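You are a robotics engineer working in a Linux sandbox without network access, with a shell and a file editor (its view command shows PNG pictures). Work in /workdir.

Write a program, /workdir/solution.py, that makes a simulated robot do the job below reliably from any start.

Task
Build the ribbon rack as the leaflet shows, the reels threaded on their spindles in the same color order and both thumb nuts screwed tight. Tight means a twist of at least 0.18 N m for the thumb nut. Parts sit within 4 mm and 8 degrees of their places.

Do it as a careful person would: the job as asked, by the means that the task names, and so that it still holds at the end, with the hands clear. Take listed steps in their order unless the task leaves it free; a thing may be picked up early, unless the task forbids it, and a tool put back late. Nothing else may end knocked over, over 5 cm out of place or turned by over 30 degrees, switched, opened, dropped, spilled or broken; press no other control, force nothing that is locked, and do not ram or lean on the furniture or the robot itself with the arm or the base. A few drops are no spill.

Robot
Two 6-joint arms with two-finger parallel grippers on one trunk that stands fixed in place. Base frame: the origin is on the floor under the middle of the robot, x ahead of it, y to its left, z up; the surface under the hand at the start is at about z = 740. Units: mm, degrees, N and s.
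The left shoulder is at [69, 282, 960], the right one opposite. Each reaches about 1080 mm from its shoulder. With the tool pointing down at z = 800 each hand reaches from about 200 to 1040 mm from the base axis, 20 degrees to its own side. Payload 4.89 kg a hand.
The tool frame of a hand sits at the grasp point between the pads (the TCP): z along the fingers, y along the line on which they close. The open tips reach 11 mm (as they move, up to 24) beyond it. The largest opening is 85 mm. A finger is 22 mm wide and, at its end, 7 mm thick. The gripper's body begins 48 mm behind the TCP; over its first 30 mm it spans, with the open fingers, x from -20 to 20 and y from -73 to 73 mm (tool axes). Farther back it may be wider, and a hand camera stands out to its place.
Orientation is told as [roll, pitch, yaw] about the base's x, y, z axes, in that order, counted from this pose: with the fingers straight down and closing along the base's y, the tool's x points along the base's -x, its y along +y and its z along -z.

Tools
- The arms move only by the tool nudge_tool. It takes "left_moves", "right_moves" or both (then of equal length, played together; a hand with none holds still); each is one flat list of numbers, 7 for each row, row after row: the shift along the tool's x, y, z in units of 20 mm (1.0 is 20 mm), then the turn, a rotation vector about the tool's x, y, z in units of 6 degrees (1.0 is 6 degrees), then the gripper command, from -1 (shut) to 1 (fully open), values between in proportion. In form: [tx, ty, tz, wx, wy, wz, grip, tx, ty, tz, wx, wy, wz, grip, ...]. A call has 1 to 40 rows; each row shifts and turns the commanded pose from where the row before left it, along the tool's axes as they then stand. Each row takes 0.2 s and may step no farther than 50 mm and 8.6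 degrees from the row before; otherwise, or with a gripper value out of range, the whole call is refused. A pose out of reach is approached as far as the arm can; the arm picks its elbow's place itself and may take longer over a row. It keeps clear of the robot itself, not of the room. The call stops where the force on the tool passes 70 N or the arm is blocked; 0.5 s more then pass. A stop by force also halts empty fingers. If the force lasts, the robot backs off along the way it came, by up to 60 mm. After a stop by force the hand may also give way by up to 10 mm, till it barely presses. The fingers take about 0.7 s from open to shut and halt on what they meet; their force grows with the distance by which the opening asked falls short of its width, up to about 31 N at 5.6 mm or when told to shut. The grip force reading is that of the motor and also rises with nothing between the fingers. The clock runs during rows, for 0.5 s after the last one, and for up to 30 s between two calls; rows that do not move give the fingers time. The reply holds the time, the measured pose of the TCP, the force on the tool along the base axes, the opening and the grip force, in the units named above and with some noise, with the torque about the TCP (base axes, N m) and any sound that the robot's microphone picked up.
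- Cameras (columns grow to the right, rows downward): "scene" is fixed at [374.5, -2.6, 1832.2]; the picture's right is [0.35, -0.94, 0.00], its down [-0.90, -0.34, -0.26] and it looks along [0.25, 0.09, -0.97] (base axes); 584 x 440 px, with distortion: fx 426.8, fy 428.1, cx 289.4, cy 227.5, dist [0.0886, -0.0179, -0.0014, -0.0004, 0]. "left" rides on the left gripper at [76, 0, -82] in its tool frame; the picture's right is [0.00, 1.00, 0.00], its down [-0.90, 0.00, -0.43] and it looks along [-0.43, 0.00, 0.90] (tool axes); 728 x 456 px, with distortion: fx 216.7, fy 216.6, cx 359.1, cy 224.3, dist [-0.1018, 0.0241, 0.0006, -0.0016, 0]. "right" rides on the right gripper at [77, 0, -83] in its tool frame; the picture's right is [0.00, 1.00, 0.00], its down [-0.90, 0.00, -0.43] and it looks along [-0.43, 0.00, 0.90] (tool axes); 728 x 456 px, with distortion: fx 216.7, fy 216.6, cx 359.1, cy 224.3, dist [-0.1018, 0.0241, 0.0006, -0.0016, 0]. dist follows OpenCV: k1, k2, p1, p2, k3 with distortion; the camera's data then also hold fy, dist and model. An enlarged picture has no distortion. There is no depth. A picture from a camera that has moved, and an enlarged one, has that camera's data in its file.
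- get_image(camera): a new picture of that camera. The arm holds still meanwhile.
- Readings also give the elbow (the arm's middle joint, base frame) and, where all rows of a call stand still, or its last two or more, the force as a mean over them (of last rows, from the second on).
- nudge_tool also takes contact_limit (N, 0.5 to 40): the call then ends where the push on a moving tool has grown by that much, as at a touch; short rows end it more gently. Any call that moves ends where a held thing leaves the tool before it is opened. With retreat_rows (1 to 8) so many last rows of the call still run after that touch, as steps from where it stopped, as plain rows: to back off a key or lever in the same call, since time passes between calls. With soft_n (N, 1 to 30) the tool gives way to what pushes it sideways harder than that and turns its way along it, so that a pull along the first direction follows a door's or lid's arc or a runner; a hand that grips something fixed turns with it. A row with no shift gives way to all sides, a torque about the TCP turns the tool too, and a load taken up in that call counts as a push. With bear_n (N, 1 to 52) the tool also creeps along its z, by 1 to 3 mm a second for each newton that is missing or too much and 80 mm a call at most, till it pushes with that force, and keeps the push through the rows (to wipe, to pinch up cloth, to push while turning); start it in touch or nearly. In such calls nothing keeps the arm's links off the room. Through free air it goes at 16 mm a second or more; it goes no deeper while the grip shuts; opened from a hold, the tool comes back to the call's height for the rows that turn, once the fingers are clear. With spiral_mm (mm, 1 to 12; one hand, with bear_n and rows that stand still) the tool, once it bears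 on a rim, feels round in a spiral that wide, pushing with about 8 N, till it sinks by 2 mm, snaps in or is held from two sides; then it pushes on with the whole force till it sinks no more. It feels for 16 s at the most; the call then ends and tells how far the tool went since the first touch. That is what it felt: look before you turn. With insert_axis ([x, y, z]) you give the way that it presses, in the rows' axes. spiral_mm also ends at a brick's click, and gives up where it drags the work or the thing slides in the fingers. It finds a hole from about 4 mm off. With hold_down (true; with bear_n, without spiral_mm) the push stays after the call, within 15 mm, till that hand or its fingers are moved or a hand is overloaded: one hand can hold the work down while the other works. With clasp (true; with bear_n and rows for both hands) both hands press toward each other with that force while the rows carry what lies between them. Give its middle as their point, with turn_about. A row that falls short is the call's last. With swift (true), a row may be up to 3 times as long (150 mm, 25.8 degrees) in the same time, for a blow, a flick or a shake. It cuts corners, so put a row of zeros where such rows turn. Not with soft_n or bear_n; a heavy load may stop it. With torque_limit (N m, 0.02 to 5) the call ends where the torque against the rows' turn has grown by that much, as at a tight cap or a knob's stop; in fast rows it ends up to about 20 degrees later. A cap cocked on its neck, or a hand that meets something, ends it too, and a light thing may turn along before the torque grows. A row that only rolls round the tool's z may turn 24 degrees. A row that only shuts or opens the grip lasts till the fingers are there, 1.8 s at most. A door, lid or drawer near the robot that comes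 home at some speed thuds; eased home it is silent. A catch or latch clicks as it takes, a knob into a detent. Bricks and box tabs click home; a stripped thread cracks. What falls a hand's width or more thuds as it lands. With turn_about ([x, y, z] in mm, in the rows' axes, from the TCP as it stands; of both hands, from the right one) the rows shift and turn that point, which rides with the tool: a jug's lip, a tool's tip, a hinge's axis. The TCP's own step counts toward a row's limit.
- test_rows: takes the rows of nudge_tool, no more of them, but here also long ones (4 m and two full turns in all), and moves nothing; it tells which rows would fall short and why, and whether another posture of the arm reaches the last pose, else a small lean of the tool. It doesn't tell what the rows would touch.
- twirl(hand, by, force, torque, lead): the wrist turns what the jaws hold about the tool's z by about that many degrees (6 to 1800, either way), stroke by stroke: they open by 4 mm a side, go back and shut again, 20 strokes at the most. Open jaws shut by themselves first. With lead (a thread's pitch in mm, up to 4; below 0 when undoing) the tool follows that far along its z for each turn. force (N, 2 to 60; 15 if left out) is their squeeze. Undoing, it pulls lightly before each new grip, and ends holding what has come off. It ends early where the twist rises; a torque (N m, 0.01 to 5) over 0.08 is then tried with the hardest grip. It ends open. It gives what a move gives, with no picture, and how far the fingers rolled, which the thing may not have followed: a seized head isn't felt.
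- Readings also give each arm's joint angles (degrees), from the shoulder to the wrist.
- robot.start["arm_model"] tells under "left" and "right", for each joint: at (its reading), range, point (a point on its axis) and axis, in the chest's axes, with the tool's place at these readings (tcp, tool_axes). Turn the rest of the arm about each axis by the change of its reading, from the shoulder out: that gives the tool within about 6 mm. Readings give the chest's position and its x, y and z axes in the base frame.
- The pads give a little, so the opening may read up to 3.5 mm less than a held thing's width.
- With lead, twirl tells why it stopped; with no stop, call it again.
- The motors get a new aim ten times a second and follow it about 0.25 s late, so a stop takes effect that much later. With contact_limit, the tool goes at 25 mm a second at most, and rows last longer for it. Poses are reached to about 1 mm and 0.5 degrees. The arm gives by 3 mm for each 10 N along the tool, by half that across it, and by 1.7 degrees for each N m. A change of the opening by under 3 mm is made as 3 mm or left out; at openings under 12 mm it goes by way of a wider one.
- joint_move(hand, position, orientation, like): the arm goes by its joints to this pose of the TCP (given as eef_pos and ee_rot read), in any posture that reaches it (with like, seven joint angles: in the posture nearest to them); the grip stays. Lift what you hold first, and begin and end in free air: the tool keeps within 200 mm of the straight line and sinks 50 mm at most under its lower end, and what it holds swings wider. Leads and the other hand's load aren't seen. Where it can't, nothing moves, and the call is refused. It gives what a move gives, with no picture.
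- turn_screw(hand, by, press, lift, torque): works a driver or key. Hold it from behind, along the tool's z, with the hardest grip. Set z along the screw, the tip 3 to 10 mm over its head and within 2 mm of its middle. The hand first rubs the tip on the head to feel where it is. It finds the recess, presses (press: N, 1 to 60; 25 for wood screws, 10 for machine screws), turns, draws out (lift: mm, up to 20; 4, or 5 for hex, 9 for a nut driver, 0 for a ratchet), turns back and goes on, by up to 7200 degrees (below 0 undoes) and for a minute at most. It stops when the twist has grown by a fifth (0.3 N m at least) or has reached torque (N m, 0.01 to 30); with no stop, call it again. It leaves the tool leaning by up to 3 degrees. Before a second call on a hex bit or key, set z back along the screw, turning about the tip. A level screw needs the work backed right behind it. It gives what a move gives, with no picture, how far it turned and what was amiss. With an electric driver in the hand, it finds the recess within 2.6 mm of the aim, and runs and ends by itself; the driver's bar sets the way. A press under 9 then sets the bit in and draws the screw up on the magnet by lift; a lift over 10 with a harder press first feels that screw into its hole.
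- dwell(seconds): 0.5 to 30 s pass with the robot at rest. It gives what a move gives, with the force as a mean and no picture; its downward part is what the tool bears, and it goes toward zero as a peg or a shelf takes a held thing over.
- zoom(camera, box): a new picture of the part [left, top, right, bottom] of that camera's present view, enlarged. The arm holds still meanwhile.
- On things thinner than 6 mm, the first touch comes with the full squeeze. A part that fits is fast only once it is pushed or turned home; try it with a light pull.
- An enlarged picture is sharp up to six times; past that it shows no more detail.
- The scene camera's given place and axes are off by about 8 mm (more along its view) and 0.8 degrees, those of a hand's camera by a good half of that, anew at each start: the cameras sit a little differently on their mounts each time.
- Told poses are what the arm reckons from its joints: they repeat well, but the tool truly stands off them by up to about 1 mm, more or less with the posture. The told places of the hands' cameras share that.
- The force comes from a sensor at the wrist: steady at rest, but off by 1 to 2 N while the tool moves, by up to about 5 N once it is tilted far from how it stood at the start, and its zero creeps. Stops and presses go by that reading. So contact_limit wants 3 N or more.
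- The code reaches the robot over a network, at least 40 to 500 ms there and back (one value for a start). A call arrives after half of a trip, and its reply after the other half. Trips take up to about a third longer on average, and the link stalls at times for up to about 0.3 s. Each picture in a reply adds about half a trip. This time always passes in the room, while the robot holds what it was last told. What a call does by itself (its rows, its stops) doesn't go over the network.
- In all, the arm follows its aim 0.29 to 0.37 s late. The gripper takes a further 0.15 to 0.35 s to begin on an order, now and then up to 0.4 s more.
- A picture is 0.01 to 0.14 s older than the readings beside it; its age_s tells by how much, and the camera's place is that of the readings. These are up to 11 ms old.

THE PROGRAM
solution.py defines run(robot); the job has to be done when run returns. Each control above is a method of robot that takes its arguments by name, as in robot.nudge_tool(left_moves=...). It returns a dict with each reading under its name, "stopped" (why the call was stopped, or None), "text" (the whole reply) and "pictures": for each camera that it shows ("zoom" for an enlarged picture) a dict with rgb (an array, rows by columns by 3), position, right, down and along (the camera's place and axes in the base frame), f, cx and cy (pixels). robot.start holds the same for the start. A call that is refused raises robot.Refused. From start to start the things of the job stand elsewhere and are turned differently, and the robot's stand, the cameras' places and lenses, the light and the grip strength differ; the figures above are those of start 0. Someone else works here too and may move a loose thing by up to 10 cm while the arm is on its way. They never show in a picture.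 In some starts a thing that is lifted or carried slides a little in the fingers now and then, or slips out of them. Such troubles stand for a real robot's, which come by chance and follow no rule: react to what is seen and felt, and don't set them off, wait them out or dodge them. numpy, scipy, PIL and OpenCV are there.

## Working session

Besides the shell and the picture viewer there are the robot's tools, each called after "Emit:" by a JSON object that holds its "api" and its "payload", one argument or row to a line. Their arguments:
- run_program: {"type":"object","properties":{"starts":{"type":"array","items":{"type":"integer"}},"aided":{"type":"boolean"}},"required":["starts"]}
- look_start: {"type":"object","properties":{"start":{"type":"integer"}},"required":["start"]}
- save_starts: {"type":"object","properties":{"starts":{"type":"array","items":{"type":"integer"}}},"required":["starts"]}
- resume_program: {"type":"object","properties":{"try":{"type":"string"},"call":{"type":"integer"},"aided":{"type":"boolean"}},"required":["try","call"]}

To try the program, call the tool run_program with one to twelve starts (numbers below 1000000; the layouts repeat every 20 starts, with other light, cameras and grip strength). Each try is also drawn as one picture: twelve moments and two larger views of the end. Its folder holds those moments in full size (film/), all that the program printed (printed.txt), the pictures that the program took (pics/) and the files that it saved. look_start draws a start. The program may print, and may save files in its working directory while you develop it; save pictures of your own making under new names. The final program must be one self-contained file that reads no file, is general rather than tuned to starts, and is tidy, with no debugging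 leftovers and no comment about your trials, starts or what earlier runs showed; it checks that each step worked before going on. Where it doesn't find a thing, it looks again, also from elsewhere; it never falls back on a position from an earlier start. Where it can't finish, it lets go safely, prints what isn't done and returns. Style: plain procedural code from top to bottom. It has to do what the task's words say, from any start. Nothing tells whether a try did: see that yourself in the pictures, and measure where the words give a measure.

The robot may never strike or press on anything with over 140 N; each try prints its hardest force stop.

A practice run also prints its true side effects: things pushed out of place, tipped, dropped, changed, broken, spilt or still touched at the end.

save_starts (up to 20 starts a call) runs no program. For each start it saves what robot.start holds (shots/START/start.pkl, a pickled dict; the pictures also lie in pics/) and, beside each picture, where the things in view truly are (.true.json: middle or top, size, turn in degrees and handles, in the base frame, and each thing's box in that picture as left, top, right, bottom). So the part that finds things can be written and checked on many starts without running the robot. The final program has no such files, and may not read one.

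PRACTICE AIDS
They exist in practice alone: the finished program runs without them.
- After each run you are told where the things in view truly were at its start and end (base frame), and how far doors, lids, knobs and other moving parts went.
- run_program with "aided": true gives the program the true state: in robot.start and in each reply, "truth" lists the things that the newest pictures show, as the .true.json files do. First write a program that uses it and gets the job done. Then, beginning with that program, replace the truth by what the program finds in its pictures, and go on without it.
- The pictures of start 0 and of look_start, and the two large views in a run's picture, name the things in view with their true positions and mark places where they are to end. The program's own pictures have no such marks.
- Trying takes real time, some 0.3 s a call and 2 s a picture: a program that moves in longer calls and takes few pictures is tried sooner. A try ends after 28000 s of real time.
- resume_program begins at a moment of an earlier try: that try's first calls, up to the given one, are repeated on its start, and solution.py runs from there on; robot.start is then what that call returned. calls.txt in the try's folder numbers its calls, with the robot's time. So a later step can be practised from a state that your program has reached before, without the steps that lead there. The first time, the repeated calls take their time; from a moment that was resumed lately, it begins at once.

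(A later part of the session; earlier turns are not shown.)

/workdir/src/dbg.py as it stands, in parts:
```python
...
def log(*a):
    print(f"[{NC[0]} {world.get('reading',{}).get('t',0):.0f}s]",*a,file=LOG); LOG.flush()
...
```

```bash
cd /workdir && cat > lg.sh <<'E'
#!/bin/bash
# lg.sh [dir] [width]: log of a run
d=${1:-$(ls -td /workdir/runs/* | head -1)}; grep -v "^  \|^Trace\|^$" $d/log.txt | sed 's/  */ /g; s/\[ /[/g; s/ \]/]/g; s/np.float[36][24]//g; s/call nudge_tool//; s/contact_limit/lim/; s/; the commanded pose now lies.*//; s/stopped in row/row/; s/ (\(left\|right\) hand)//;s/ M \[[^]]*\]//' | cut -c1-${2:-200}
E
./lg.sh "" 250 | tail -90
```

```text
[89 173s] === step 5 fit_keeper ('right',)
[90 178s] Traceback (most recent call last):
KeyError: 'fence'
[90 178s] real time 1.1675403118133545
```

```bash
cd /workdir && ls && wc -l src/*.py && cat build.sh && cat src/dbg.py && cat lg.sh
```

```text
__pycache__
build.sh
dev.py
ed.py
lg.sh
mont.py
pics
runs
sheet.py
shots
solution.py
src
start0
t1.py
t2.py
t3.py
t4.py
t5.py
t6.py
t_cal.py
tr.py
v
    8 src/00_head.py
   59 src/10_geometry.py
  110 src/20_shapes.py
   61 src/25_design.py
  184 src/30_vision.py
   69 src/35_search.py
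  199 src/40_motion.py
  382 src/50_survey.py
  201 src/60_handling.py
  269 src/70_steps.py
   61 src/90_run.py
  105 src/dbg.py
   12 src/x_gather.py
   47 src/x_lib.py
 1767 total
#!/bin/bash
# build.sh ["extra python line"]: development build with debug wrappers, e.g. "RESUME=('runs/x',3);STOP=4"
cd /workdir; cat src/[0-8]*.py src/90_run.py src/dbg.py > solution.py; echo "$1" >> solution.py; python3 -m py_compile solution.py

# ======== debug wrappers (development only)
import pickle, sys, time, traceback
np.set_printoptions(precision=2,suppress=True,linewidth=200)
LOG=open('log.txt','w'); META=[]; NC=[0]; T0=time.time()
def log(*a):
    print(f"[{NC[0]} {world.get('reading',{}).get('t',0):.0f}s]",*a,file=LOG); LOG.flush()
def P6(T): return np.r_[T[:3,3],turn_of(T)]
_command=command
def command(name,**k):
    NC[0]+=1
    r=_command(name,**k)
    if name not in('zoom','get_image'):
        extra=[l for l in r['text'].split('\n') if not l.startswith(('t:','left_','right_','chest','left joints','right joints'))]
        h=k.get('hand') or ('left' if 'left_moves' in k else 'right')
        opts={a:b for a,b in k.items() if not a.endswith('_moves')}
        if (extra or r.get('stopped') or opts) and h+'_eef_pos' in r: log('  call',name,h,opts,r[h+'_eef_pos'],'F',r[h+'_ft_force'],'M',r[h+'_moment'],'gap',r[h+'_finger_gap'],'|',' / '.join(extra).replace('the force on the tool changed by as much as was asked','touch').replace('; the commanded pose is now the measured one','')[:400])
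    return r
_make_view=make_view
def make_view(hand,picture):
    v=_make_view(hand,picture); v['n']=NC[0]
    META.append(('view',NC[0],{k:x for k,x in v.items() if k not in('image','blockers')},read_gap(hand)))
    return v
_fit=fit
def fit(views,shape,pose,*a,**k):
    P,s=_fit(views,shape,pose,*a,**k)
    name=[n for n,x in SHAPES.items() if x is shape]
    META.append(('fit',[v['n'] for v in views],name[0] if name else shape,pose,P,s,a))
    return P,s
_run=run
def run(robot):
    try: _run(robot)
    except Exception:
        log(traceback.format_exc()); print(traceback.format_exc()[-600:])
    finally:
        log('real time',time.time()-T0); checkpoint('end')
        pickle.dump(META,open('meta.pkl','wb'))
        pickle.dump(slim(world),open('world.pkl','wb'))
RESUME=None; STOP=None; SKIP=(); CK=[-1]
_begin=begin
def begin(robot):
    if RESUME: world['robot']=robot
    else: _begin(robot)
def slim(x):
    if isinstance(x,dict): return {k:(v[:,:,:0] if k=='image' else slim(v)) for k,v in x.items() if k not in('robot','pictures')}
    if isinstance(x,list): return [slim(v) for v in x]
    return x
def checkpoint(name):
    w=slim(world); w['NC']=NC[0]; w['things']=[dict(t,views=[]) for t in w['things']]
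    pickle.dump(w,open(f'ck{name}.pkl','wb'))
_persist=persist
def persist(step,*a):
    CK[0]+=1; k=CK[0]
    if step.__name__ in('back_off','clear_away'): return _persist(step,*a)
    if RESUME and k==0:
        w=pickle.load(open(f'/workdir/{RESUME[0]}/ck{RESUME[1]}.pkl','rb')); NC[0]=w.pop('NC'); world.update(w)
        for t in world['things']: t.setdefault('views',[]); t.setdefault('reels',{})
    if (RESUME and k<RESUME[1]) or k in SKIP or (STOP and k>=STOP): return None
    log('=== step',k,step.__name__,a); checkpoint(k)
    return _persist(step,*a)
_Setback=Setback
class Setback(_Setback):
    def __init__(s,m): log('SETBACK',m); super().__init__(m)
def wrap(name,fmt):
    f=globals()[name]
    def g(*a,**k):
        r=f(*a,**k); log(name,*fmt(r,*a)); return r
    g.__name__=name; globals()[name]=g
_play=play
def play(hand,poses,**k):
    r=_play(hand,poses,**k)
    if r=='it fell short': log('SHORT',hand,len(poses),P6(poses[-1]@spin(y=180)),P6(read_pose(hand)@spin(y=180)),world['reading'][hand+'_joint angles'])
    return r
_fit_held=fit_held
def fit_held(views,part,pose,*a):
    r=_fit_held(views,part,pose,*a)
    META.append(('fit',[v['n'] for v in views],part['kind'],pose,r[1],r[0],a[:2],r[2]))
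    return r
def lastshare(): return round(float([m for m in META if m[0]=='fit'][-1][5]),2)
def th(t): return f"{t['kind']}{'/'+min(t['misfit'],key=t['misfit'].get) if t.get('misfit') else ''}@{t['pose'][0,3]:.0f},{t['pose'][1,3]:.0f},{t['pose'][2,3]:.0f} t{np.degrees(np.arccos(min(1,t['pose'][2,2]))):.0f} {t['score']:.2f}"
wrap('calibrate',lambda r,h,b:(h,P6(world['correction'][h]),P6(r)))
wrap('prepare',lambda r:([th(t) for t in world['things']]))
wrap('examine',lambda r,h,t:(h,th(t),'->',r and (th(r),round(float(r['share']),2),*terr(t['kind'],r['pose']))))
wrap('survey',lambda r,h,s,k,*a:(h,s,[th(t) for t in world['things'] if t['kind'] in k] if len(k)==1 else ''))
wrap('tip_over',lambda r,h,t:(h,)); wrap('hand_over',lambda r,*a:(r,)); wrap('put_down',lambda r,h:(h,))
wrap('pick',lambda r,h,t,*a:(h,th(t),P6(t['pose']),'gap',read_gap(h),'share',lastshare()))
wrap('measure_held',lambda r,h,*a:(h,world['held'][h]['kind'],P6(spin(y=180)@inverse(read_pose(h))@r),lastshare(),*terr(world['held'][h]['kind'],r),*[f"{c[:3]}{x:.1f}/{world['held'][h]['seen'][c]:.1f}" for c,x in world['held'][h]['found'].items()]))
wrap('line_up',lambda r,h,t,*a:(h,'err',r[:3,3]-t[:3,3],turn_of(r@inverse(t))))
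wrap('lower',lambda r,*a:('high',round(r,2)))
wrap('find_base',lambda r,*a:(P6(world['base']),lastshare()))
wrap('sight_part',lambda r,h,k,pl,*a:(k,P6(inverse(pl)@inverse(world['base'])@r['pose']),round(float(r['score']),2),*terr(k,r['pose']),*[f'{x:.1f}' for x in r['reels'].values()]))

TRUTH={}; NAMES={'base':'rack base','side':'slotted side','spindle':'spindle','reel':'ribbon reel','keeper':'keeper strip','nut':'thumb nut','hoop':'guide hoop'}
MID={'base':(0,0,-11),'side':(0,0,-26.5),'spindle':(0,0,0),'reel':(0,0,-11),'keeper':(0,0,-7.75),'nut':(0,0,-7),'hoop':(0,0,-23.5)}
_command2=command
def command(name,**k):
    r=_command2(name,**k)
    if r.get('truth') is not None and r.get('pictures'): TRUTH['now']=r['truth']; META.append(('truth',NC[0],r['truth']))
    return r
def terr(kind,pose):
    t=TRUTH.get('now') or []
    if kind=='stud': return ()
    if isinstance(t,dict): t=t.get('things') or [x for v in t.values() for x in (v['things'] if isinstance(v,dict) else v)]
    c=[apply(pose,MID[kind])-x['centre'] for x in t if x['name']==NAMES[kind]]
    return ('TE',str(min(c,key=np.linalg.norm).round(1))) if c else ()
#!/bin/bash
# lg.sh [dir] [width]: log of a run
d=${1:-$(ls -td /workdir/runs/* | head -1)}; grep -v "^  \|^Trace\|^$" $d/log.txt | sed 's/  */ /g; s/\[ /[/g; s/ \]/]/g; s/np.float[36][24]//g; s/call nudge_tool//; s/contact_limit/lim/; s/; the commanded pose now lies.*//; s/stopped in row/row/; s/ (\(left\|right\) hand)//;s/ M \[[^]]*\]//' | cut -c1-${2:-200}
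```

```bash
cd /workdir && for f in src/[0-2]*.py; do echo "#### $f"; cat $f; done
```

```text
#### src/00_head.py
"""Builds the ribbon rack of the leaflet: sides, two loaded spindles, keeper strips, thumb nuts, guide hoop.

Lengths are in mm, angles in degrees, forces in N; poses are 4x4 matrices in the robot's base frame.
"""
import cv2
import numpy as np
from scipy.optimize import least_squares, linear_sum_assignment
from scipy.spatial.transform import Rotation
#### src/10_geometry.py


# ---------------------------------------------------------------- geometry

def frame(position=(0, 0, 0), turn=(0, 0, 0)):
    """A 4x4 pose from a position and a rotation vector in degrees."""
    T = np.eye(4)
    T[:3, :3] = cv2.Rodrigues(np.radians(np.array(turn, float)))[0]
    T[:3, 3] = position
    return T


def shift(x=0.0, y=0.0, z=0.0):
    return frame((x, y, z))


def spin(x=0.0, y=0.0, z=0.0):
    return frame(turn=(x, y, z))


def about(point, turn):
    """A turn about this point."""
    return frame(point, turn) @ frame(-np.asarray(point))


def inverse(T):
    return np.linalg.inv(T)


def apply(T, points):
    return np.asarray(points, float) @ T[:3, :3].T + T[:3, 3]


def turn_of(T):
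    """The rotation vector of a pose, in degrees."""
    return np.degrees(Rotation.from_matrix(T[:3, :3]).as_rotvec())


def yaw_of(T):
    return np.degrees(np.arctan2(T[1, 0], T[0, 0]))


def unit(v):
    return v / np.maximum(np.linalg.norm(v, axis=-1, keepdims=True), 1e-9)


def distance(A, B):
    return np.linalg.norm(A[:3, 3] - B[:3, 3])


def turned_onto(a, b):
    """The least rotation that takes direction a to direction b."""
    axis = np.cross(a, b)
    return frame(turn=unit(axis) * np.degrees(np.arctan2(np.linalg.norm(axis), np.dot(a, b))))


def hand_pose(position, yaw=0.0, pitch=0.0):
    """A tool pose that points down; a positive pitch leans its tip toward its camera's side."""
    return frame(position, (0, 0, yaw)) @ spin(y=pitch + 180)
#### src/20_shapes.py


# ---------------------------------------------------------------- the shapes of the kit's parts

def make_shape(boxes=(), rods=(), lines=(), rings=(), wires=(), spacing=2.0, round_about=None):
    """Solids (boxes: two corners; rods: axis, centre, radius, half length) and the edges that show on them
    (lines: two ends; rings: axis, centre, radius; wires, which show their flanks: two ends, radius)."""
    rods = [(axis, np.array(centre, float), radius, half) for axis, centre, radius, half in rods]
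    flanked = [(centre - half * np.eye(3)[axis], centre + half * np.eye(3)[axis], radius)
               for axis, centre, radius, half in rods]
    return {"boxes": [(np.minimum(a, b).astype(float), np.maximum(a, b).astype(float)) for a, b in boxes],
            "rods": rods, "wires": flanked + list(wires),
            "lines": [(np.array(a, float), np.array(b, float)) for a, b in lines],
            "rings": [(axis, np.array(centre, float), radius) for axis, centre, radius in rings],
            "spacing": spacing, "free": np.array([True] * 3 + [axis != round_about for axis in range(3)])}


def rectangle(x0, x1, y0, y1, z):
    corners = [(x0, y0, z), (x1, y0, z), (x1, y1, z), (x0, y1, z)]
    return list(zip(corners, corners[1:] + corners[:1]))


def uprights(x0, x1, y0, y1, z0, z1):
    return [((x, y, z0), (x, y, z1)) for x in (x0, x1) for y in (y0, y1)]


def gripper_shape(gap):
    """The gripper at this opening, in its tool frame."""
    half, tip = gap / 2, tip_depth(gap)
    boxes = [((-20, -40, -80), (20, 40, -48)), ((-40, -45, -240), (40, 45, -78))]
    for s in (-1, 1):
        boxes += [((-11, s * half, tip - 38), (11, s * (half + 7.5), tip - 1)),
                  ((-13, s * (half + 3), tip - 48), (13, s * (half + 16), tip - 22)),
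                  ((-14, s * (half + 3), tip - 62), (14, s * (half + 30), tip - 38))]
        for k in np.linspace(0, 1, 4):
            y, z = 13 + k * (half - 5), -50 + k * (tip + 3)
            boxes.append(((-19.5, s * (y - 4), z - 10), (19.5, s * (y + 7), z + 7)))
    return make_shape(boxes)


def tip_depth(gap):
    """How far the fingertips reach beyond the TCP at this opening."""
    return -32.6 + np.sqrt(57.2 ** 2 - (gap / 2 - 5.4) ** 2)


def side_shape():
    """A slotted side, chamfered at its slots; the origin is on its top, under the stud."""
    boxes = [((-57.8, -7.9, -72), (57.8, 7.9, -24))]
    lines = rectangle(-57.8, 57.8, -7.9, 7.9, -72) + uprights(-57.8, 57.8, -7.9, 7.9, -72, 0)
    for x0, x1 in ((-57.8, -41.3), (-30.6, 30.6), (41.3, 57.8)):
        top0, top1 = x0 + 2 * (x0 > -50), x1 - 2 * (x1 < 50)
        boxes += [((x0, -7.9, -25), (x1, 7.9, -2)), ((top0, -7.9, -3), (top1, 7.9, 0))]
        lines += rectangle(top0, top1, -7.9, 7.9, 0)
    for x0, x1 in ((-41.3, -30.6), (30.6, 41.3)):
        lines += rectangle(x0, x1, -7.9, 7.9, -2)[1::2] + uprights(x0, x1, -7.9, 7.9, -24, -2)
    return make_shape(boxes, [(2, (0, 0, 9), 2.9, 9)], lines)


def keeper_shape():
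    """A keeper strip with its two feet; the origin is on its top, in the hole."""
    boxes = [((-57.9, -7.9, -9), (57.9, 7.9, 0))]
    lines = rectangle(-57.9, 57.9, -7.9, 7.9, 0) + rectangle(-57.9, 57.9, -7.9, 7.9, -9)
    lines += uprights(-57.9, 57.9, -7.9, 7.9, -9, 0)
    for x0, x1 in ((-40.5, -31.5), (31.5, 40.5)):
        boxes.append(((x0, -7, -15.5), (x1, 7, -8)))
        lines += rectangle(x0, x1, -7, 7, -15.5) + uprights(x0, x1, -7, 7, -15.5, -9)
    return make_shape(boxes, lines=lines, rings=[(2, (0, 0, 0), 3.6), (2, (0, 0, -9), 3.6)])


def spindle_shape():
    """A spindle along x, with its collar in the middle and its tapered ends."""
    rods = [(0, (0, 0, 0), 4.5, 81), (0, (0, 0, 0), 8.9, 13)]
    rings = [(0, (s * x, 0, 0), radius) for s in (-1, 1) for x, radius in ((14, 8), (86, 2.4))]
    return make_shape(rods=rods, rings=rings, round_about=0)


def hoop_shape():
    """The guide hoop; the origin is in the middle of its bar, which runs along x."""
    angles = np.radians([0, 30, 60, 90])
    bend = np.stack([40 + 8 * np.sin(angles), 0 * angles, 8 * np.cos(angles) - 8], 1)
    wires = [(a * (s, 1, 1), b * (s, 1, 1), 3) for a, b in zip(bend, bend[1:]) for s in (-1, 1)]
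    rods = [(0, (0, 0, 0), 3, 40), (2, (-48, 0, -29), 3, 21), (2, (48, 0, -29), 3, 21)]
    return make_shape(rods=rods, wires=wires, spacing=1.5)


def reel_shape():
    """A reel; the origin is in the middle of one face."""
    rings = [(2, (0, 0, z), radius) for z in (0, -22) for radius in (6, 15, 25, 28)]
    return make_shape(rods=[(2, (0, 0, -11), 27.2, 11)], rings=rings, spacing=3.0, round_about=2)


def nut_shape():
    """A thumb nut; the origin is in the middle of its top, and its boss is underneath."""
    rings = [(2, (0, 0, z), radius) for z, radius in ((0, 3.8), (0, 12.4), (-9.4, 12.8), (-13.8, 7), (-14, 3.8))]
    return make_shape(rods=[(2, (0, 0, -5), 12.7, 4.5), (2, (0, 0, -7), 6.9, 6.8)], rings=rings, spacing=1.2,
                      round_about=2)


def base_shape():
    """The base; the origin is in the middle of its top, and the hoop's holes lie toward -x."""
    lines = rectangle(-87.5, 87.5, -98, 98, 0)
    for s in (-1, 1):
        lines += rectangle(-45.1, 72.1, s * 60.5, s * 77.5, 0)
    return make_shape([((-87.5, -98, -22), (87.5, 98, 0))], lines=lines,
                      rings=[(2, (-72.5, s * 48, 0), 3.6) for s in (-1, 1)], spacing=2.0)


SHAPES = {"base": base_shape(), "side": side_shape(), "spindle": spindle_shape(), "reel": reel_shape(),
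          "keeper": keeper_shape(), "nut": nut_shape(), "hoop": hoop_shape(),
          "stud": make_shape(rods=[(2, (0, 0, 13.5), 2.9, 4)], rings=[(2, (0, 0, 18), 2.5)], spacing=0.7, round_about=2)}
#### src/25_design.py

# The leaflet: the colours on each spindle from left to right.
COLOUR_ORDER = {"back": ("blue", "purple", "pink", "black"), "front": ("red", "orange", "yellow", "green")}

# Each ribbon's red, green and blue as shares of its reel's white.
RIBBONS = {"blue": (0.36, 0.56, 0.93), "purple": (0.62, 0.40, 0.85), "pink": (0.98, 0.73, 0.88),
           "black": (0.30, 0.30, 0.33), "red": (0.90, 0.30, 0.33), "orange": (0.98, 0.68, 0.33),
           "yellow": (0.98, 0.90, 0.40), "green": (0.36, 0.75, 0.46)}

# Places in the base's frame, and in a side's frame.
SIDE_PLACES = {"left": shift(13.5, 69, 54), "right": shift(13.5, -69, 54)}
HOOP_PLACE = frame((-72.5, 0, 36), (0, 0, 90))
SPINDLE_SEATS = {"back": (36, 0, -19.5), "front": (-36, 0, -19.5)}
KEEPER_PLACE = shift(z=9)
NUT_PLACE = shift(z=23)

# The turns after which a long part and a round one look the same.
EITHER_WAY = [np.eye(4), spin(z=180)]
ANY_WAY = [spin(z=yaw) for yaw in range(0, 360, 15)]

# How a part is gripped, by the turn about its x that the hand comes from (0: from its top):
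# its width, the opening that goes round it, and where the fingertips go.
GRIPS = {"side": {0: (16, 30, (0, 0, -32)), -90: (72, 83, (48, -6, -36))},
         "keeper": {0: (16, 25, (0, 0, -8)), -90: (15.5, 26, (39, -6, -7.7)), 180: (16, 26, (26, 0, -1.5))},
         "hoop": {0: (6, 20, (0, 0, -8)), -90: (6, 20, (31, -2.5, 0))},
         "nut": {0: (26, 35, (0, 0, -9)), 180: (26, 35, (0, 0, -1.5))},
         "spindle": {0: (18, 30, (0, 0, -12))}, "reel": {0: (56, 67, (0, 0, -16))}}

# How a part may rest, the usual way first: its attitude, the height over the mat at which its outline is
# sought, the band of heights that this outline spans, and the turns to try.
ALL_ROUND, HALF_ROUND = range(0, 360, 4), range(0, 180, 4)
STANCES = {
    "reel": [(np.eye(4), 22, 1.5, [0]), (shift(y=-11) @ spin(x=90), 28, 30, range(0, 180, 8))],
    "nut": [(np.eye(4), 14, 1.5, [0]), (shift(z=-9.4) @ spin(x=180), 9.4, 1.5, [0]),
            (shift(y=-7) @ spin(x=90), 13, 15, range(0, 180, 10))],
    "side": [(np.eye(4), 72, 1.5, HALF_ROUND), (shift(0, -36, -8) @ spin(x=90), 16, 1.5, ALL_ROUND)],
    "spindle": [(np.eye(4), 17, 1.5, range(0, 180, 2)), (np.eye(4), 9, 1.5, range(0, 180, 2))],
    "hoop": [(np.eye(4), 50, 1.5, range(0, 180, 3)), (shift(y=-25) @ spin(x=90), 3, 1.5, ALL_ROUND)],
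    "keeper": [(np.eye(4), 15.5, 1.5, HALF_ROUND), (shift(0, -8, -8) @ spin(x=90), 16, 1.5, ALL_ROUND),
               (shift(z=-9) @ spin(x=180), 9, 1.5, HALF_ROUND)],
}

# How unsure the shifts and turns of a resting part are, if it is level and if it may lean on something.
LEVEL, LEANING = (3, 3, 0.4, 0.3, 0.3, 2), (3, 3, 4, 6, 5, 2)

# The holders that the sides, the spindles and the hoop come in, in these parts' frames.
HOLDERS = {"side": make_shape([((-42, -15, -72), (42, 15, -59))]),
           "spindle": make_shape([((s * 49, -14, -17), (s * 61, 14, 3)) for s in (-1, 1)]),
           "hoop": make_shape([((-63, -11, -50), (63, 11, -33))])}

# The twist (N m) to which the thumb nuts are screwed down, and how many setbacks in a row end the job.
TIGHTENING = 0.25
PATIENCE = 7

# How far to the right of the base's middle a forearm may go without nearing the wall.
ELBOW_ROOM = 570

# Where to look for parts, from the base's middle; each round is tried when those before it showed nothing.
SEARCH_ROUNDS = ([(-90, -400), (-90, -200), (-90, 0), (-90, 200), (-90, 380)],
                 [(130, -400), (130, -220), (90, 0), (90, 200), (90, 380)],
                 [(-190, -380), (-190, -120), (-190, 120), (-190, 380), (0, 520)])
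```

```bash
cd /workdir && for f in src/3*.py src/4*.py; do echo "#### $f"; cat $f; done
```

```text
#### src/30_vision.py


# ---------------------------------------------------------------- fitting shapes to pictures

def project(view, points):
    """Pixels of base-frame points."""
    p = apply(inverse(view["pose"]), points)
    xy = p[..., :2] / np.maximum(p[..., 2:], 1.0)
    x, y = np.clip(xy[..., 0], -3, 3), np.clip(xy[..., 1], -3, 3)
    k1, k2, p1, p2 = view["dist"][:4]
    r2 = x * x + y * y
    radial = 1 + k1 * r2 + k2 * r2 * r2
    u = x * radial + 2 * p1 * x * y + p2 * (r2 + 2 * x * x)
    v = y * radial + p1 * (r2 + 2 * y * y) + 2 * p2 * x * y
    return np.stack([view["cx"] + view["f"] * u, view["cy"] + view["fy"] * v], -1)


def in_picture(view, pixels, margin):
    height, width = view["image"].shape[:2]
    return np.all((pixels >= margin) & (pixels < np.array([width, height]) - 1 - margin), axis=-1)


def sample(view, pixels):
    """Colours at an array (rows, columns, 2) of pixels."""
    return cv2.remap(view["image"], pixels.astype(np.float32), None, cv2.INTER_LINEAR,
                     borderMode=cv2.BORDER_REPLICATE)


def hidden(shape, points, eye, grow):
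    """Which of the points the shape, grown by so much, hides from the eye (all in the shape's frame)."""
    ray = eye - points
    ray[np.abs(ray) < 1e-6] = 1e-6
    result = np.zeros(len(points), bool)
    for low, high in shape["boxes"]:
        a, b = (low - grow - points) / ray, (high + grow - points) / ray
        result |= np.maximum(np.minimum(a, b).max(1), 0) < np.minimum(np.maximum(a, b).min(1), 1)
    for axis, centre, radius, half in shape["rods"]:
        across = np.arange(3) != axis
        p, d = (points - centre)[:, across], ray[:, across]
        dd, pd = (d * d).sum(1), (p * d).sum(1)
        root = np.sqrt(np.maximum(pd * pd - dd * ((p * p).sum(1) - (radius + grow) ** 2), 0))
        a, b = [(centre[axis] + s * (half + grow) - points[:, axis]) / ray[:, axis] for s in (-1, 1)]
        enter = np.max([(-pd - root) / dd, np.minimum(a, b), np.zeros(len(p))], axis=0)
        leave = np.min([(-pd + root) / dd, np.maximum(a, b), np.ones(len(p))], axis=0)
        result |= enter < leave
    return result


def outline(shape, eye, spacing):
    """Points and directions along the edges that the shape shows to the eye, in the shape's frame."""
    lines = list(shape["lines"])
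    for a, b, radius in shape["wires"]:
        along = unit(b - a)
        toward = eye - a - along * (along @ (eye - a))
        cosine = radius / max(np.linalg.norm(toward), 1.05 * radius)
        for side in (-1, 1):
            flank = radius * (cosine * unit(toward) + side * np.sqrt(1 - cosine ** 2) * np.cross(along, unit(toward)))
            lines.append((a + flank, b + flank))
    points, directions = [], []
    for a, b in lines:
        count = max(2, int(3 * np.linalg.norm(b - a) ** 0.6 / spacing))
        points.append(a + np.outer((np.arange(count) + 1) / (count + 1), b - a))
        directions.append(np.tile(unit(b - a), (count, 1)))
    for axis, centre, radius in shape["rings"]:
        angle = np.linspace(0, 2 * np.pi, max(16, int(2 * np.pi * radius / spacing)), endpoint=False)
        u, v = np.eye(3)[(axis + 1) % 3], np.eye(3)[(axis + 2) % 3]
        points.append(centre + radius * (np.outer(np.cos(angle), u) + np.outer(np.sin(angle), v)))
        directions.append(np.outer(-np.sin(angle), u) + np.outer(np.cos(angle), v))
    points, directions = np.vstack(points), np.vstack(directions)
    seen = ~hidden(shape, points, eye, -0.15)
    return points[seen], directions[seen]


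def behind(view, points, blockers, grow):
    """Which base-frame points the camera's own gripper or the blockers (shape, pose) hide."""
    result = np.zeros(len(points), bool)
    for shape, pose in list(blockers) + view["blockers"]:
        back = inverse(pose)
        result |= hidden(shape, apply(back, points), apply(back, view["pose"][:3, 3]), grow)
    return result


def find_edges(view, shape, pose, reach, blockers=()):
    """For points on the shape's outline, the strongest picture edges within reach (mm) across it."""
    eye = apply(inverse(pose), view["pose"][:3, 3])
    points, directions = outline(shape, eye, shape["spacing"])
    pixels = project(view, apply(pose, points))
    tangent = project(view, apply(pose, points + 0.1 * directions)) - pixels
    scale = view["f"] / np.maximum(apply(inverse(view["pose"]) @ pose, points)[:, 2], 1.0)
    usable = in_picture(view, pixels, 3) & (np.linalg.norm(tangent, axis=1) > 0.025 * scale) & (scale < 40)
    usable &= ~behind(view, apply(pose, points), blockers, 0.8)
    if not usable.any():
        return None
    points, pixels, tangent, scale = points[usable], pixels[usable], unit(tangent[usable]), scale[usable]
    normal = tangent[:, ::-1] * [1, -1]
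    span = np.ceil(reach * np.median(scale)) + 2
    steps = np.arange(-span, span + 0.1, 0.5)
    across = pixels[:, None] + steps[:, None] * normal[:, None]
    profile = sum(sample(view, across + k * tangent[:, None]) for k in (-1.2, 0, 1.2)) / 3
    slope = np.linalg.norm(profile[:, 2:] - profile[:, :-2], axis=2)
    slope /= 0.4 + profile[:, 1:-1].max(2) / 160
    before, middle, after = slope[:, :-2], slope[:, 1:-1], slope[:, 2:]
    peak = np.where((middle > before) & (middle >= after) & (middle > 3.5), middle, 0)
    offset = steps[2:-2] + 0.25 * (after - before) / np.maximum(2 * middle - before - after, 1e-6)
    best = np.argsort(-peak, axis=1)[:, :4]
    peak, offset = np.take_along_axis(peak, best, 1), np.take_along_axis(offset, best, 1)
    offset[peak <= 0.2 * peak[:, :1]] = 1e4
    return {"points": points, "pixels": pixels, "normal": normal, "offset": offset, "scale": scale}


def edge_errors(edges, view, pose):
    """How far (mm) each outline point lies from each of its picture edges."""
    moved = ((project(view, apply(pose, edges["points"])) - edges["pixels"]) * edges["normal"]).sum(1)
    return (moved[:, None] - edges["offset"]) / edges["scale"][:, None]


def nearest(errors):
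    return np.take_along_axis(errors, np.abs(errors).argmin(1)[:, None], 1)[:, 0]


def solve(arrange, spread, reach, blockers=(), finest=0.5):
    """Finds the numbers q for which shapes fit their views best; arrange(q) lists (view, shape, pose).

    spread tells how far from zero each number is expected. Returns q and, for each entry of the list,
    which of its outline points lie on picture edges."""
    q = np.zeros(len(spread))
    for stage in (reach, max(reach / 2, 2 * finest), 2 * finest):
        scene = arrange(q)
        found = [find_edges(view, shape, pose, stage,
                            list(blockers) + [other[1:] for other in scene if other[0] is view and other[2] is not pose])
                 for view, shape, pose in scene]
        if sum(len(edges["points"]) for edges in found if edges) < 20:
            return q, [np.zeros(1, bool)] * len(scene)

        def errors_at(numbers):
            return np.vstack([edge_errors(edges, view, pose)
                              for edges, (view, _, pose) in zip(found, arrange(numbers)) if edges])

        errors = errors_at(q)
        slopes = np.stack([(errors_at(q + step) - errors)[:, 0] / 0.01 for step in 0.01 * np.eye(len(q))], 1)
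        step = np.zeros(len(q))
        if stage == reach:
            step = best_jump(errors, slopes, np.array(spread), reach)
        for width in np.geomspace(max(stage / 2, finest), max(stage / 5, finest), 6):
            error = nearest(errors + (slopes @ step)[:, None])
            weight = np.maximum(1 - (error / width) ** 2, 0) ** 2 / width ** 2
            prior = 1 / np.square(spread)
            step -= np.linalg.solve(slopes.T @ (weight[:, None] * slopes) + np.diag(prior),
                                    slopes.T @ (weight * error) + prior * (q + step))
        q = q + step
    return q, [np.abs(nearest(edge_errors(edges, view, pose))) < np.maximum(finest, 0.8 / edges["scale"])
               if edges else np.zeros(0, bool) for edges, (view, _, pose) in zip(found, arrange(q))]


def best_jump(errors, slopes, spread, reach):
    """A coarse search for the step that brings the most outline points onto picture edges."""
    random = np.random.default_rng(0)
    pick = random.permutation(len(errors))[:200]
    errors, slopes = errors[pick], slopes[pick]
    size = np.minimum(spread, 0.5 * reach / np.maximum(np.abs(slopes).max(0), 1e-6))
    best = np.zeros((1, len(spread)))
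    for narrow in (1.0, 0.5, 0.25):
        trials = np.vstack([best, np.repeat(best, 400 // len(best), 0)])
        trials[len(best):] += narrow * size * random.normal(size=trials[len(best):].shape)
        miss = np.abs(errors + (trials @ slopes.T)[:, :, None]).min(2)
        score = np.exp(-(miss / (0.25 * reach * narrow)) ** 2).mean(1) - 0.003 * ((trials / spread) ** 2).sum(1)
        best = trials[np.argsort(-score)[:8]]
    return best[0]


def fit(views, shape, pose, spread, reach=4.0, blockers=()):
    """Refines a pose; spread: how unsure its shifts (mm) and turns (degrees) are, along the shape's axes.

    Returns the pose and the share of the outline that fits."""
    free = np.flatnonzero(spread * shape["free"])

    def moved(q):
        six = np.zeros(6)
        six[free] = q
        return pose @ frame(six[:3], six[3:])

    q, hits = solve(lambda q: [(view, shape, moved(q)) for view in views], np.array(spread, float)[free],
                    reach, blockers)
    return moved(q), np.concatenate(hits).mean()
#### src/35_search.py


# ---------------------------------------------------------------- searching a picture for a shape

GRID = 1.25


def tint(view, colour):
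    """How much redder than green, and greener than blue, a colour is than the mat."""
    return -np.diff(np.log(colour + 5) - world["mat colour"][view["hand"]], axis=-1)


def plan_view(view, height, centre, size, brass):
    """The picture laid flat at this height; returns its edges (or those along brass) and its corner's place."""
    count = 4 * int(size / GRID / 2)
    corner = np.array([centre[0] - count * GRID / 2, centre[1] - count * GRID / 2, height])
    rows, columns = np.mgrid[:count, :count]
    points = corner + GRID * np.stack([columns, rows, 0 * rows], -1)
    pixels = project(view, points)
    coarse = points[::4, ::4].reshape(-1, 3)
    clear = ~behind(view, coarse, (), 3.0) & (apply(inverse(view["pose"]), coarse)[:, 2] > 20)
    clear = np.kron(clear.reshape(count // 4, -1), np.ones((4, 4))) * in_picture(view, pixels, 2)
    colours = sample(view, pixels)
    if brass:
        clear *= np.clip(5 * cv2.dilate(tint(view, colours)[..., 1], np.ones((5, 5))) - 1.6, 0, 1)
    flat = np.log(colours + 25)
    slope = cv2.Sobel(flat, -1, 1, 0, scale=1 / 8) + 1j * cv2.Sobel(flat, -1, 0, 1, scale=1 / 8)
    doubled = (slope ** 2).sum(2)
    edges = doubled / (np.abs(doubled) + 0.035 ** 2) * clear
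    return [part.astype(np.float32) for part in (edges.real, edges.imag)], corner


def search(view, shape, stance, height, centre, size, yaws, band=1.5):
    """The best places (score, pose) for the shape as the stance turns it, by its edges within a band at this height."""
    edges, corner = plan_view(view, height, centre, size, shape is SHAPES["hoop"])
    eye = view["pose"][:3, 3] - (*centre[:2], height) if band > 2 else np.array([0.01, 0.02, 3000])
    scores = []
    for yaw in yaws:
        pose = spin(z=yaw) @ stance
        points, directions = outline(shape, apply(inverse(pose), eye), 1.0)
        points, ahead = apply(pose, points), apply(pose, points + directions)
        near = np.abs(points[:, 2]) < band
        points, ahead = ((eye + (p[near] - eye) * eye[2] / (eye[2] - p[near, 2:])) @ [1, 1j, 0] for p in (points, ahead))
        level = np.abs(ahead - points) > 0.5
        cells, directions = np.rint(points[level] / GRID), (ahead - points)[level]
        half = int(np.abs(cells).max()) + 1
        stencil = np.zeros((2 * half + 1, 2 * half + 1), complex)
        np.add.at(stencil, (cells.imag.astype(int) + half, cells.real.astype(int) + half),
                  -(directions / np.abs(directions)) ** 2 / len(cells))
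        scores.append(sum(cv2.filter2D(field, -1, part.astype(np.float32), borderType=cv2.BORDER_CONSTANT)
                          for field, part in zip(edges, (stencil.real, stencil.imag))))
    best, which = np.max(scores, 0), np.argmax(scores, 0)
    rows, columns = np.nonzero((best == cv2.dilate(best, np.ones((17, 17)))) & (best > 0.25))
    order = np.argsort(-best[rows, columns])[:80]
    return [(best[r, c], frame(corner + GRID * np.array([c, r, 0]), (0, 0, yaws[which[r, c]])) @ stance)
            for r, c in zip(rows[order], columns[order])]


def colour_at(view, pose, points):
    """The median colour at these points of a thing, or None if they are out of sight."""
    points = apply(pose, points)
    pixels = project(view, points)
    seen = in_picture(view, pixels, 1) & ~behind(view, points, (), 1.0)
    return np.median(sample(view, pixels[seen][None])[0], 0) if seen.any() else None


def circle(radius, z=0.0):
    angle = np.linspace(0, 2 * np.pi, 36, endpoint=False)
    return np.stack([radius * np.cos(angle), radius * np.sin(angle), z + 0 * angle], 1)
#### src/40_motion.py


# ---------------------------------------------------------------- the robot

HANDS = ("left", "right")
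OTHER = {"left": "right", "right": "left"}
SIGN = {"left": 1, "right": -1}
world = {}


class Setback(Exception):
    """A step went wrong and can be tried again."""


def command(name, **arguments):
    """Calls one of the robot's controls and keeps its readings."""
    try:
        reply = getattr(world["robot"], name)(**arguments)
    except world["robot"].Refused as refusal:
        raise Setback(f"{name} was refused: {refusal}")
    if "left_eef_pos" in reply:
        world["reading"] = reply
    return reply


def read_pose(hand):
    pose = frame(world["reading"][hand + "_eef_pos"])
    pose[:3, :3] = Rotation.from_euler("xyz", world["reading"][hand + "_ee_rot"], degrees=True).as_matrix()
    return pose @ spin(y=180)


def read_gap(hand):
    return world["reading"][hand + "_finger_gap"]


def arm_state(hand, pose):
    """For a tool pose: the arm's heading, its forearm's end from the shoulder, the tool's lean and its roll."""
    wrist = apply(pose, (0, 0, -242)) - world["shoulder"][hand]
    heading = np.arctan2(wrist[1], wrist[0]) + SIGN[hand] * np.arcsin(min(1, 134 / np.hypot(*wrist[:2])))
    normal = np.array([-np.sin(heading), np.cos(heading), 0])
    forearm = wrist - 100 * unit(np.cross(pose[:3, 2], normal))
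    lean = turned_onto((0, 0, -1), pose[:3, 2])
    roll = (yaw_of(inverse(lean) @ pose @ spin(y=180)) - np.degrees(heading) + 180) % 360 - 180
    return np.degrees(heading), forearm - normal * (forearm @ normal), turn_of(lean), roll


def stretch(hand, pose):
    return np.linalg.norm(arm_state(hand, pose)[1])


def wrist_roll(hand, pose):
    return abs(arm_state(hand, pose)[3])


def reachable(hand, *poses):
    """Whether the arm gets to all these poses, with its forearm clear of the wall on the right."""
    return all(230 < np.linalg.norm(forearm) < 808 and abs(roll) < 160
               and world["shoulder"][hand][1] + forearm[1] > world["fence"]
               for _, forearm, _, roll in (arm_state(hand, pose) for pose in poses))


def between(hand, start, end, step, turn, ease):
    """Poses along a straight line; the wrist rolls the way round that its joint allows."""
    (heading0, _, lean0, roll0), (heading1, _, lean1, roll1) = arm_state(hand, start), arm_state(hand, end)
    yaw0, yaw1 = heading0 + roll0, heading1 + roll1
    count = max(distance(start, end) / step, np.hypot(yaw1 - yaw0, np.linalg.norm(lean1 - lean0)) / turn, 1)
    ramp = 2 if ease else 0
    count = int(np.ceil(count - 1e-6)) + ramp
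    speeds = np.minimum(np.minimum(np.arange(count), np.arange(count)[::-1]) + 1, ramp + 1)
    return [frame((1 - k) * start[:3, 3] + k * end[:3, 3], (1 - k) * lean0 + k * lean1)
            @ hand_pose((0, 0, 0), (1 - k) * yaw0 + k * yaw1) for k in np.cumsum(speeds) / speeds.sum()]


def lose(hand):
    """Notes that the hand's part has fallen, and where to look for it first."""
    part, world["held"][hand] = world["held"][hand], None
    below = (read_pose(hand) @ part["grip"])[:2, 3] - part["pose"][:2, 3]
    world["things"].append(dict(part, pose=shift(*below) @ part["pose"], views=[], score=1.0))
    raise Setback(f"the {part['kind']} slipped out of the {hand} hand")


def lagging(hand):
    lag = inverse(world["aim"][hand]) @ read_pose(hand)
    return np.linalg.norm(lag[:3, 3]) > 5 or np.linalg.norm(turn_of(lag)) > 2


def play(hand, poses, **options):
    """Sends the hand through these poses, one a row. Returns why it was stopped, or None."""
    for first in range(0, len(poses), 40):
        rows = []
        for pose in poses[first:first + 40]:
            step = inverse(world["aim"][hand]) @ pose
            rows += [*step[:3, 3] / 20, *turn_of(step) / 6, world["opening"][hand] / 42.5 - 1]
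            world["aim"][hand] = pose
        reply = command("nudge_tool", **{hand + "_moves": [float(x) for x in rows]}, **options)
        stopped = reply["stopped"]
        if not stopped and lagging(hand):
            force = np.linalg.norm(command("dwell", seconds=1.5)[hand + "_ft_force"])
            if lagging(hand) and (force > 8 or "out of reach" in reply["text"]):
                return "it fell short"
            stopped = "it fell short" if lagging(hand) else None
        if stopped or "bear_n" in options:
            world["aim"][hand] = read_pose(hand)
        for holder, part in world["held"].items():
            if part and read_gap(holder) < max(part["gap"] - 5, part["gap"] / 3):
                lose(holder)
        if stopped:
            return stopped
    return None


def move(hand, *waypoints, step=45.0, turn=8.2):
    """Moves through free air by way of these poses."""
    poses = [world["aim"][hand]]
    for waypoint in waypoints:
        poses += between(hand, poses[-1], waypoint, step, turn, ease=True)
    stopped = play(hand, poses[1:] + poses[-1:])
    if stopped:
        raise Setback(f"the {hand} hand did not get there: {stopped}")


def at_height(hand, pose, z):
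    """The pose raised to this height, and drawn toward the shoulder as far as the arm's reach asks."""
    inward = unit((world["shoulder"][hand] - pose[:3, 3]) * [1, 1, 0])
    raised = [frame(k * inward + (0, 0, z - pose[2, 3])) @ pose for k in range(0, 100, 5)]
    return next((pose for pose in raised if stretch(hand, pose) < 810), raised[0])


def travel(hand, goal, height, **speed):
    """Moves up to this height at least, across, and down to the goal."""
    start = world["aim"][hand]
    waypoints = [at_height(hand, start, height)] if start[2, 3] < height - 1 else []
    waypoints += [at_height(hand, goal, height)] if goal[2, 3] < height - 1 else []
    move(hand, *waypoints, goal, **speed)


def feel(hand, goal, limit, step=4.0):
    """Moves straight to the goal, but stops at a touch. Returns how far it still is from the goal."""
    stopped = play(hand, between(hand, world["aim"][hand], goal, step, 2, ease=False), contact_limit=limit)
    return max(distance(read_pose(hand), goal), 0.01) if stopped else 0.0


def set_opening(hand, opening):
    world["opening"][hand] = float(np.clip(opening, 0, 85))
    play(hand, [world["aim"][hand]])


# ---------------------------------------------------------------- the hands' cameras

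def take_picture(hand, box=None):
    """A view from the hand's camera, enlarged to the box if there is one."""
    if box is None:
        picture = command("get_image", camera=hand)["pictures"][hand]
    else:
        picture = command("zoom", camera=hand, box=[int(x) for x in box])["pictures"]["zoom"]
    return make_view(hand, picture)


def make_view(hand, picture):
    """A picture with its camera's calibrated pose, and the tool's pose as the camera's place tells it."""
    told = frame(picture["position"])
    told[:3, :3] = Rotation.from_matrix(np.stack([picture[k] for k in ("right", "down", "along")], 1)).as_matrix()
    mounts = world["mounts"][hand]
    mounts.append(inverse(read_pose(hand)) @ told)
    world["mount"][hand] = frame(np.median([m[:3, 3] for m in mounts], 0), np.median([turn_of(m) for m in mounts], 0))
    tool = told @ inverse(world["mount"][hand])
    return {"image": cv2.GaussianBlur(picture["rgb"].astype(np.float32), (0, 0), 0.7),
            "pose": told @ world["correction"][hand], "tool": tool, "hand": hand,
            "f": picture["f"], "fy": picture.get("fy", picture["f"]), "cx": picture["cx"], "cy": picture["cy"],
            "dist": picture.get("dist", np.zeros(5)), "blockers": [(gripper_shape(read_gap(hand)), tool)]}


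def close_up(hand, points, margin):
    """An enlarged view that shows these base-frame points and a margin (mm) around them."""
    lens = dict(world["lens"][hand], pose=read_pose(hand) @ world["mount"][hand] @ world["correction"][hand])
    height, width = lens["image"].shape[:2]
    around = (np.reshape(points, (-1, 1, 3)) + margin * np.vstack([np.eye(3), -np.eye(3)])).reshape(-1, 3)
    pixels = np.clip(project(lens, around), 0, (width, height))
    half = np.array([width, height]) * np.clip((np.ptp(pixels, axis=0) / (width, height)).max(), 1 / 6, 0.8) / 2
    middle = np.clip((pixels.min(0) + pixels.max(0)) / 2, half, (width, height) - half)
    return take_picture(hand, [*(middle - half), *(middle + half)])


def looking_at(point, away, yaw=0.0, pitch=0.0, slant=10.0):
    """The tool pose from which the camera sees the point from that far, at a slant from the tool's direction."""
    turned = hand_pose((0, 0, 0), yaw, pitch)
    sight = np.array([-np.sin(np.radians(slant)), 0, np.cos(np.radians(slant))])
    return frame(point) @ turned @ inverse(frame(world["mount"]["left"][:3, 3] + away * sight))


def begin(robot):
    world.clear()
    start = robot.start
    world.update(robot=robot, reading=start, mount={}, fence=-np.inf, mounts={hand: [] for hand in HANDS},
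                 correction={hand: np.eye(4) for hand in HANDS})
    world["aim"] = {hand: read_pose(hand) for hand in HANDS}
    world["opening"] = {hand: 85.0 for hand in HANDS}
    world["shoulder"] = {hand: np.add(start["chest position"], start["arm_model"][hand]["point"][0]) for hand in HANDS}
    world["lens"] = {hand: make_view(hand, start["pictures"][hand]) for hand in HANDS}
```

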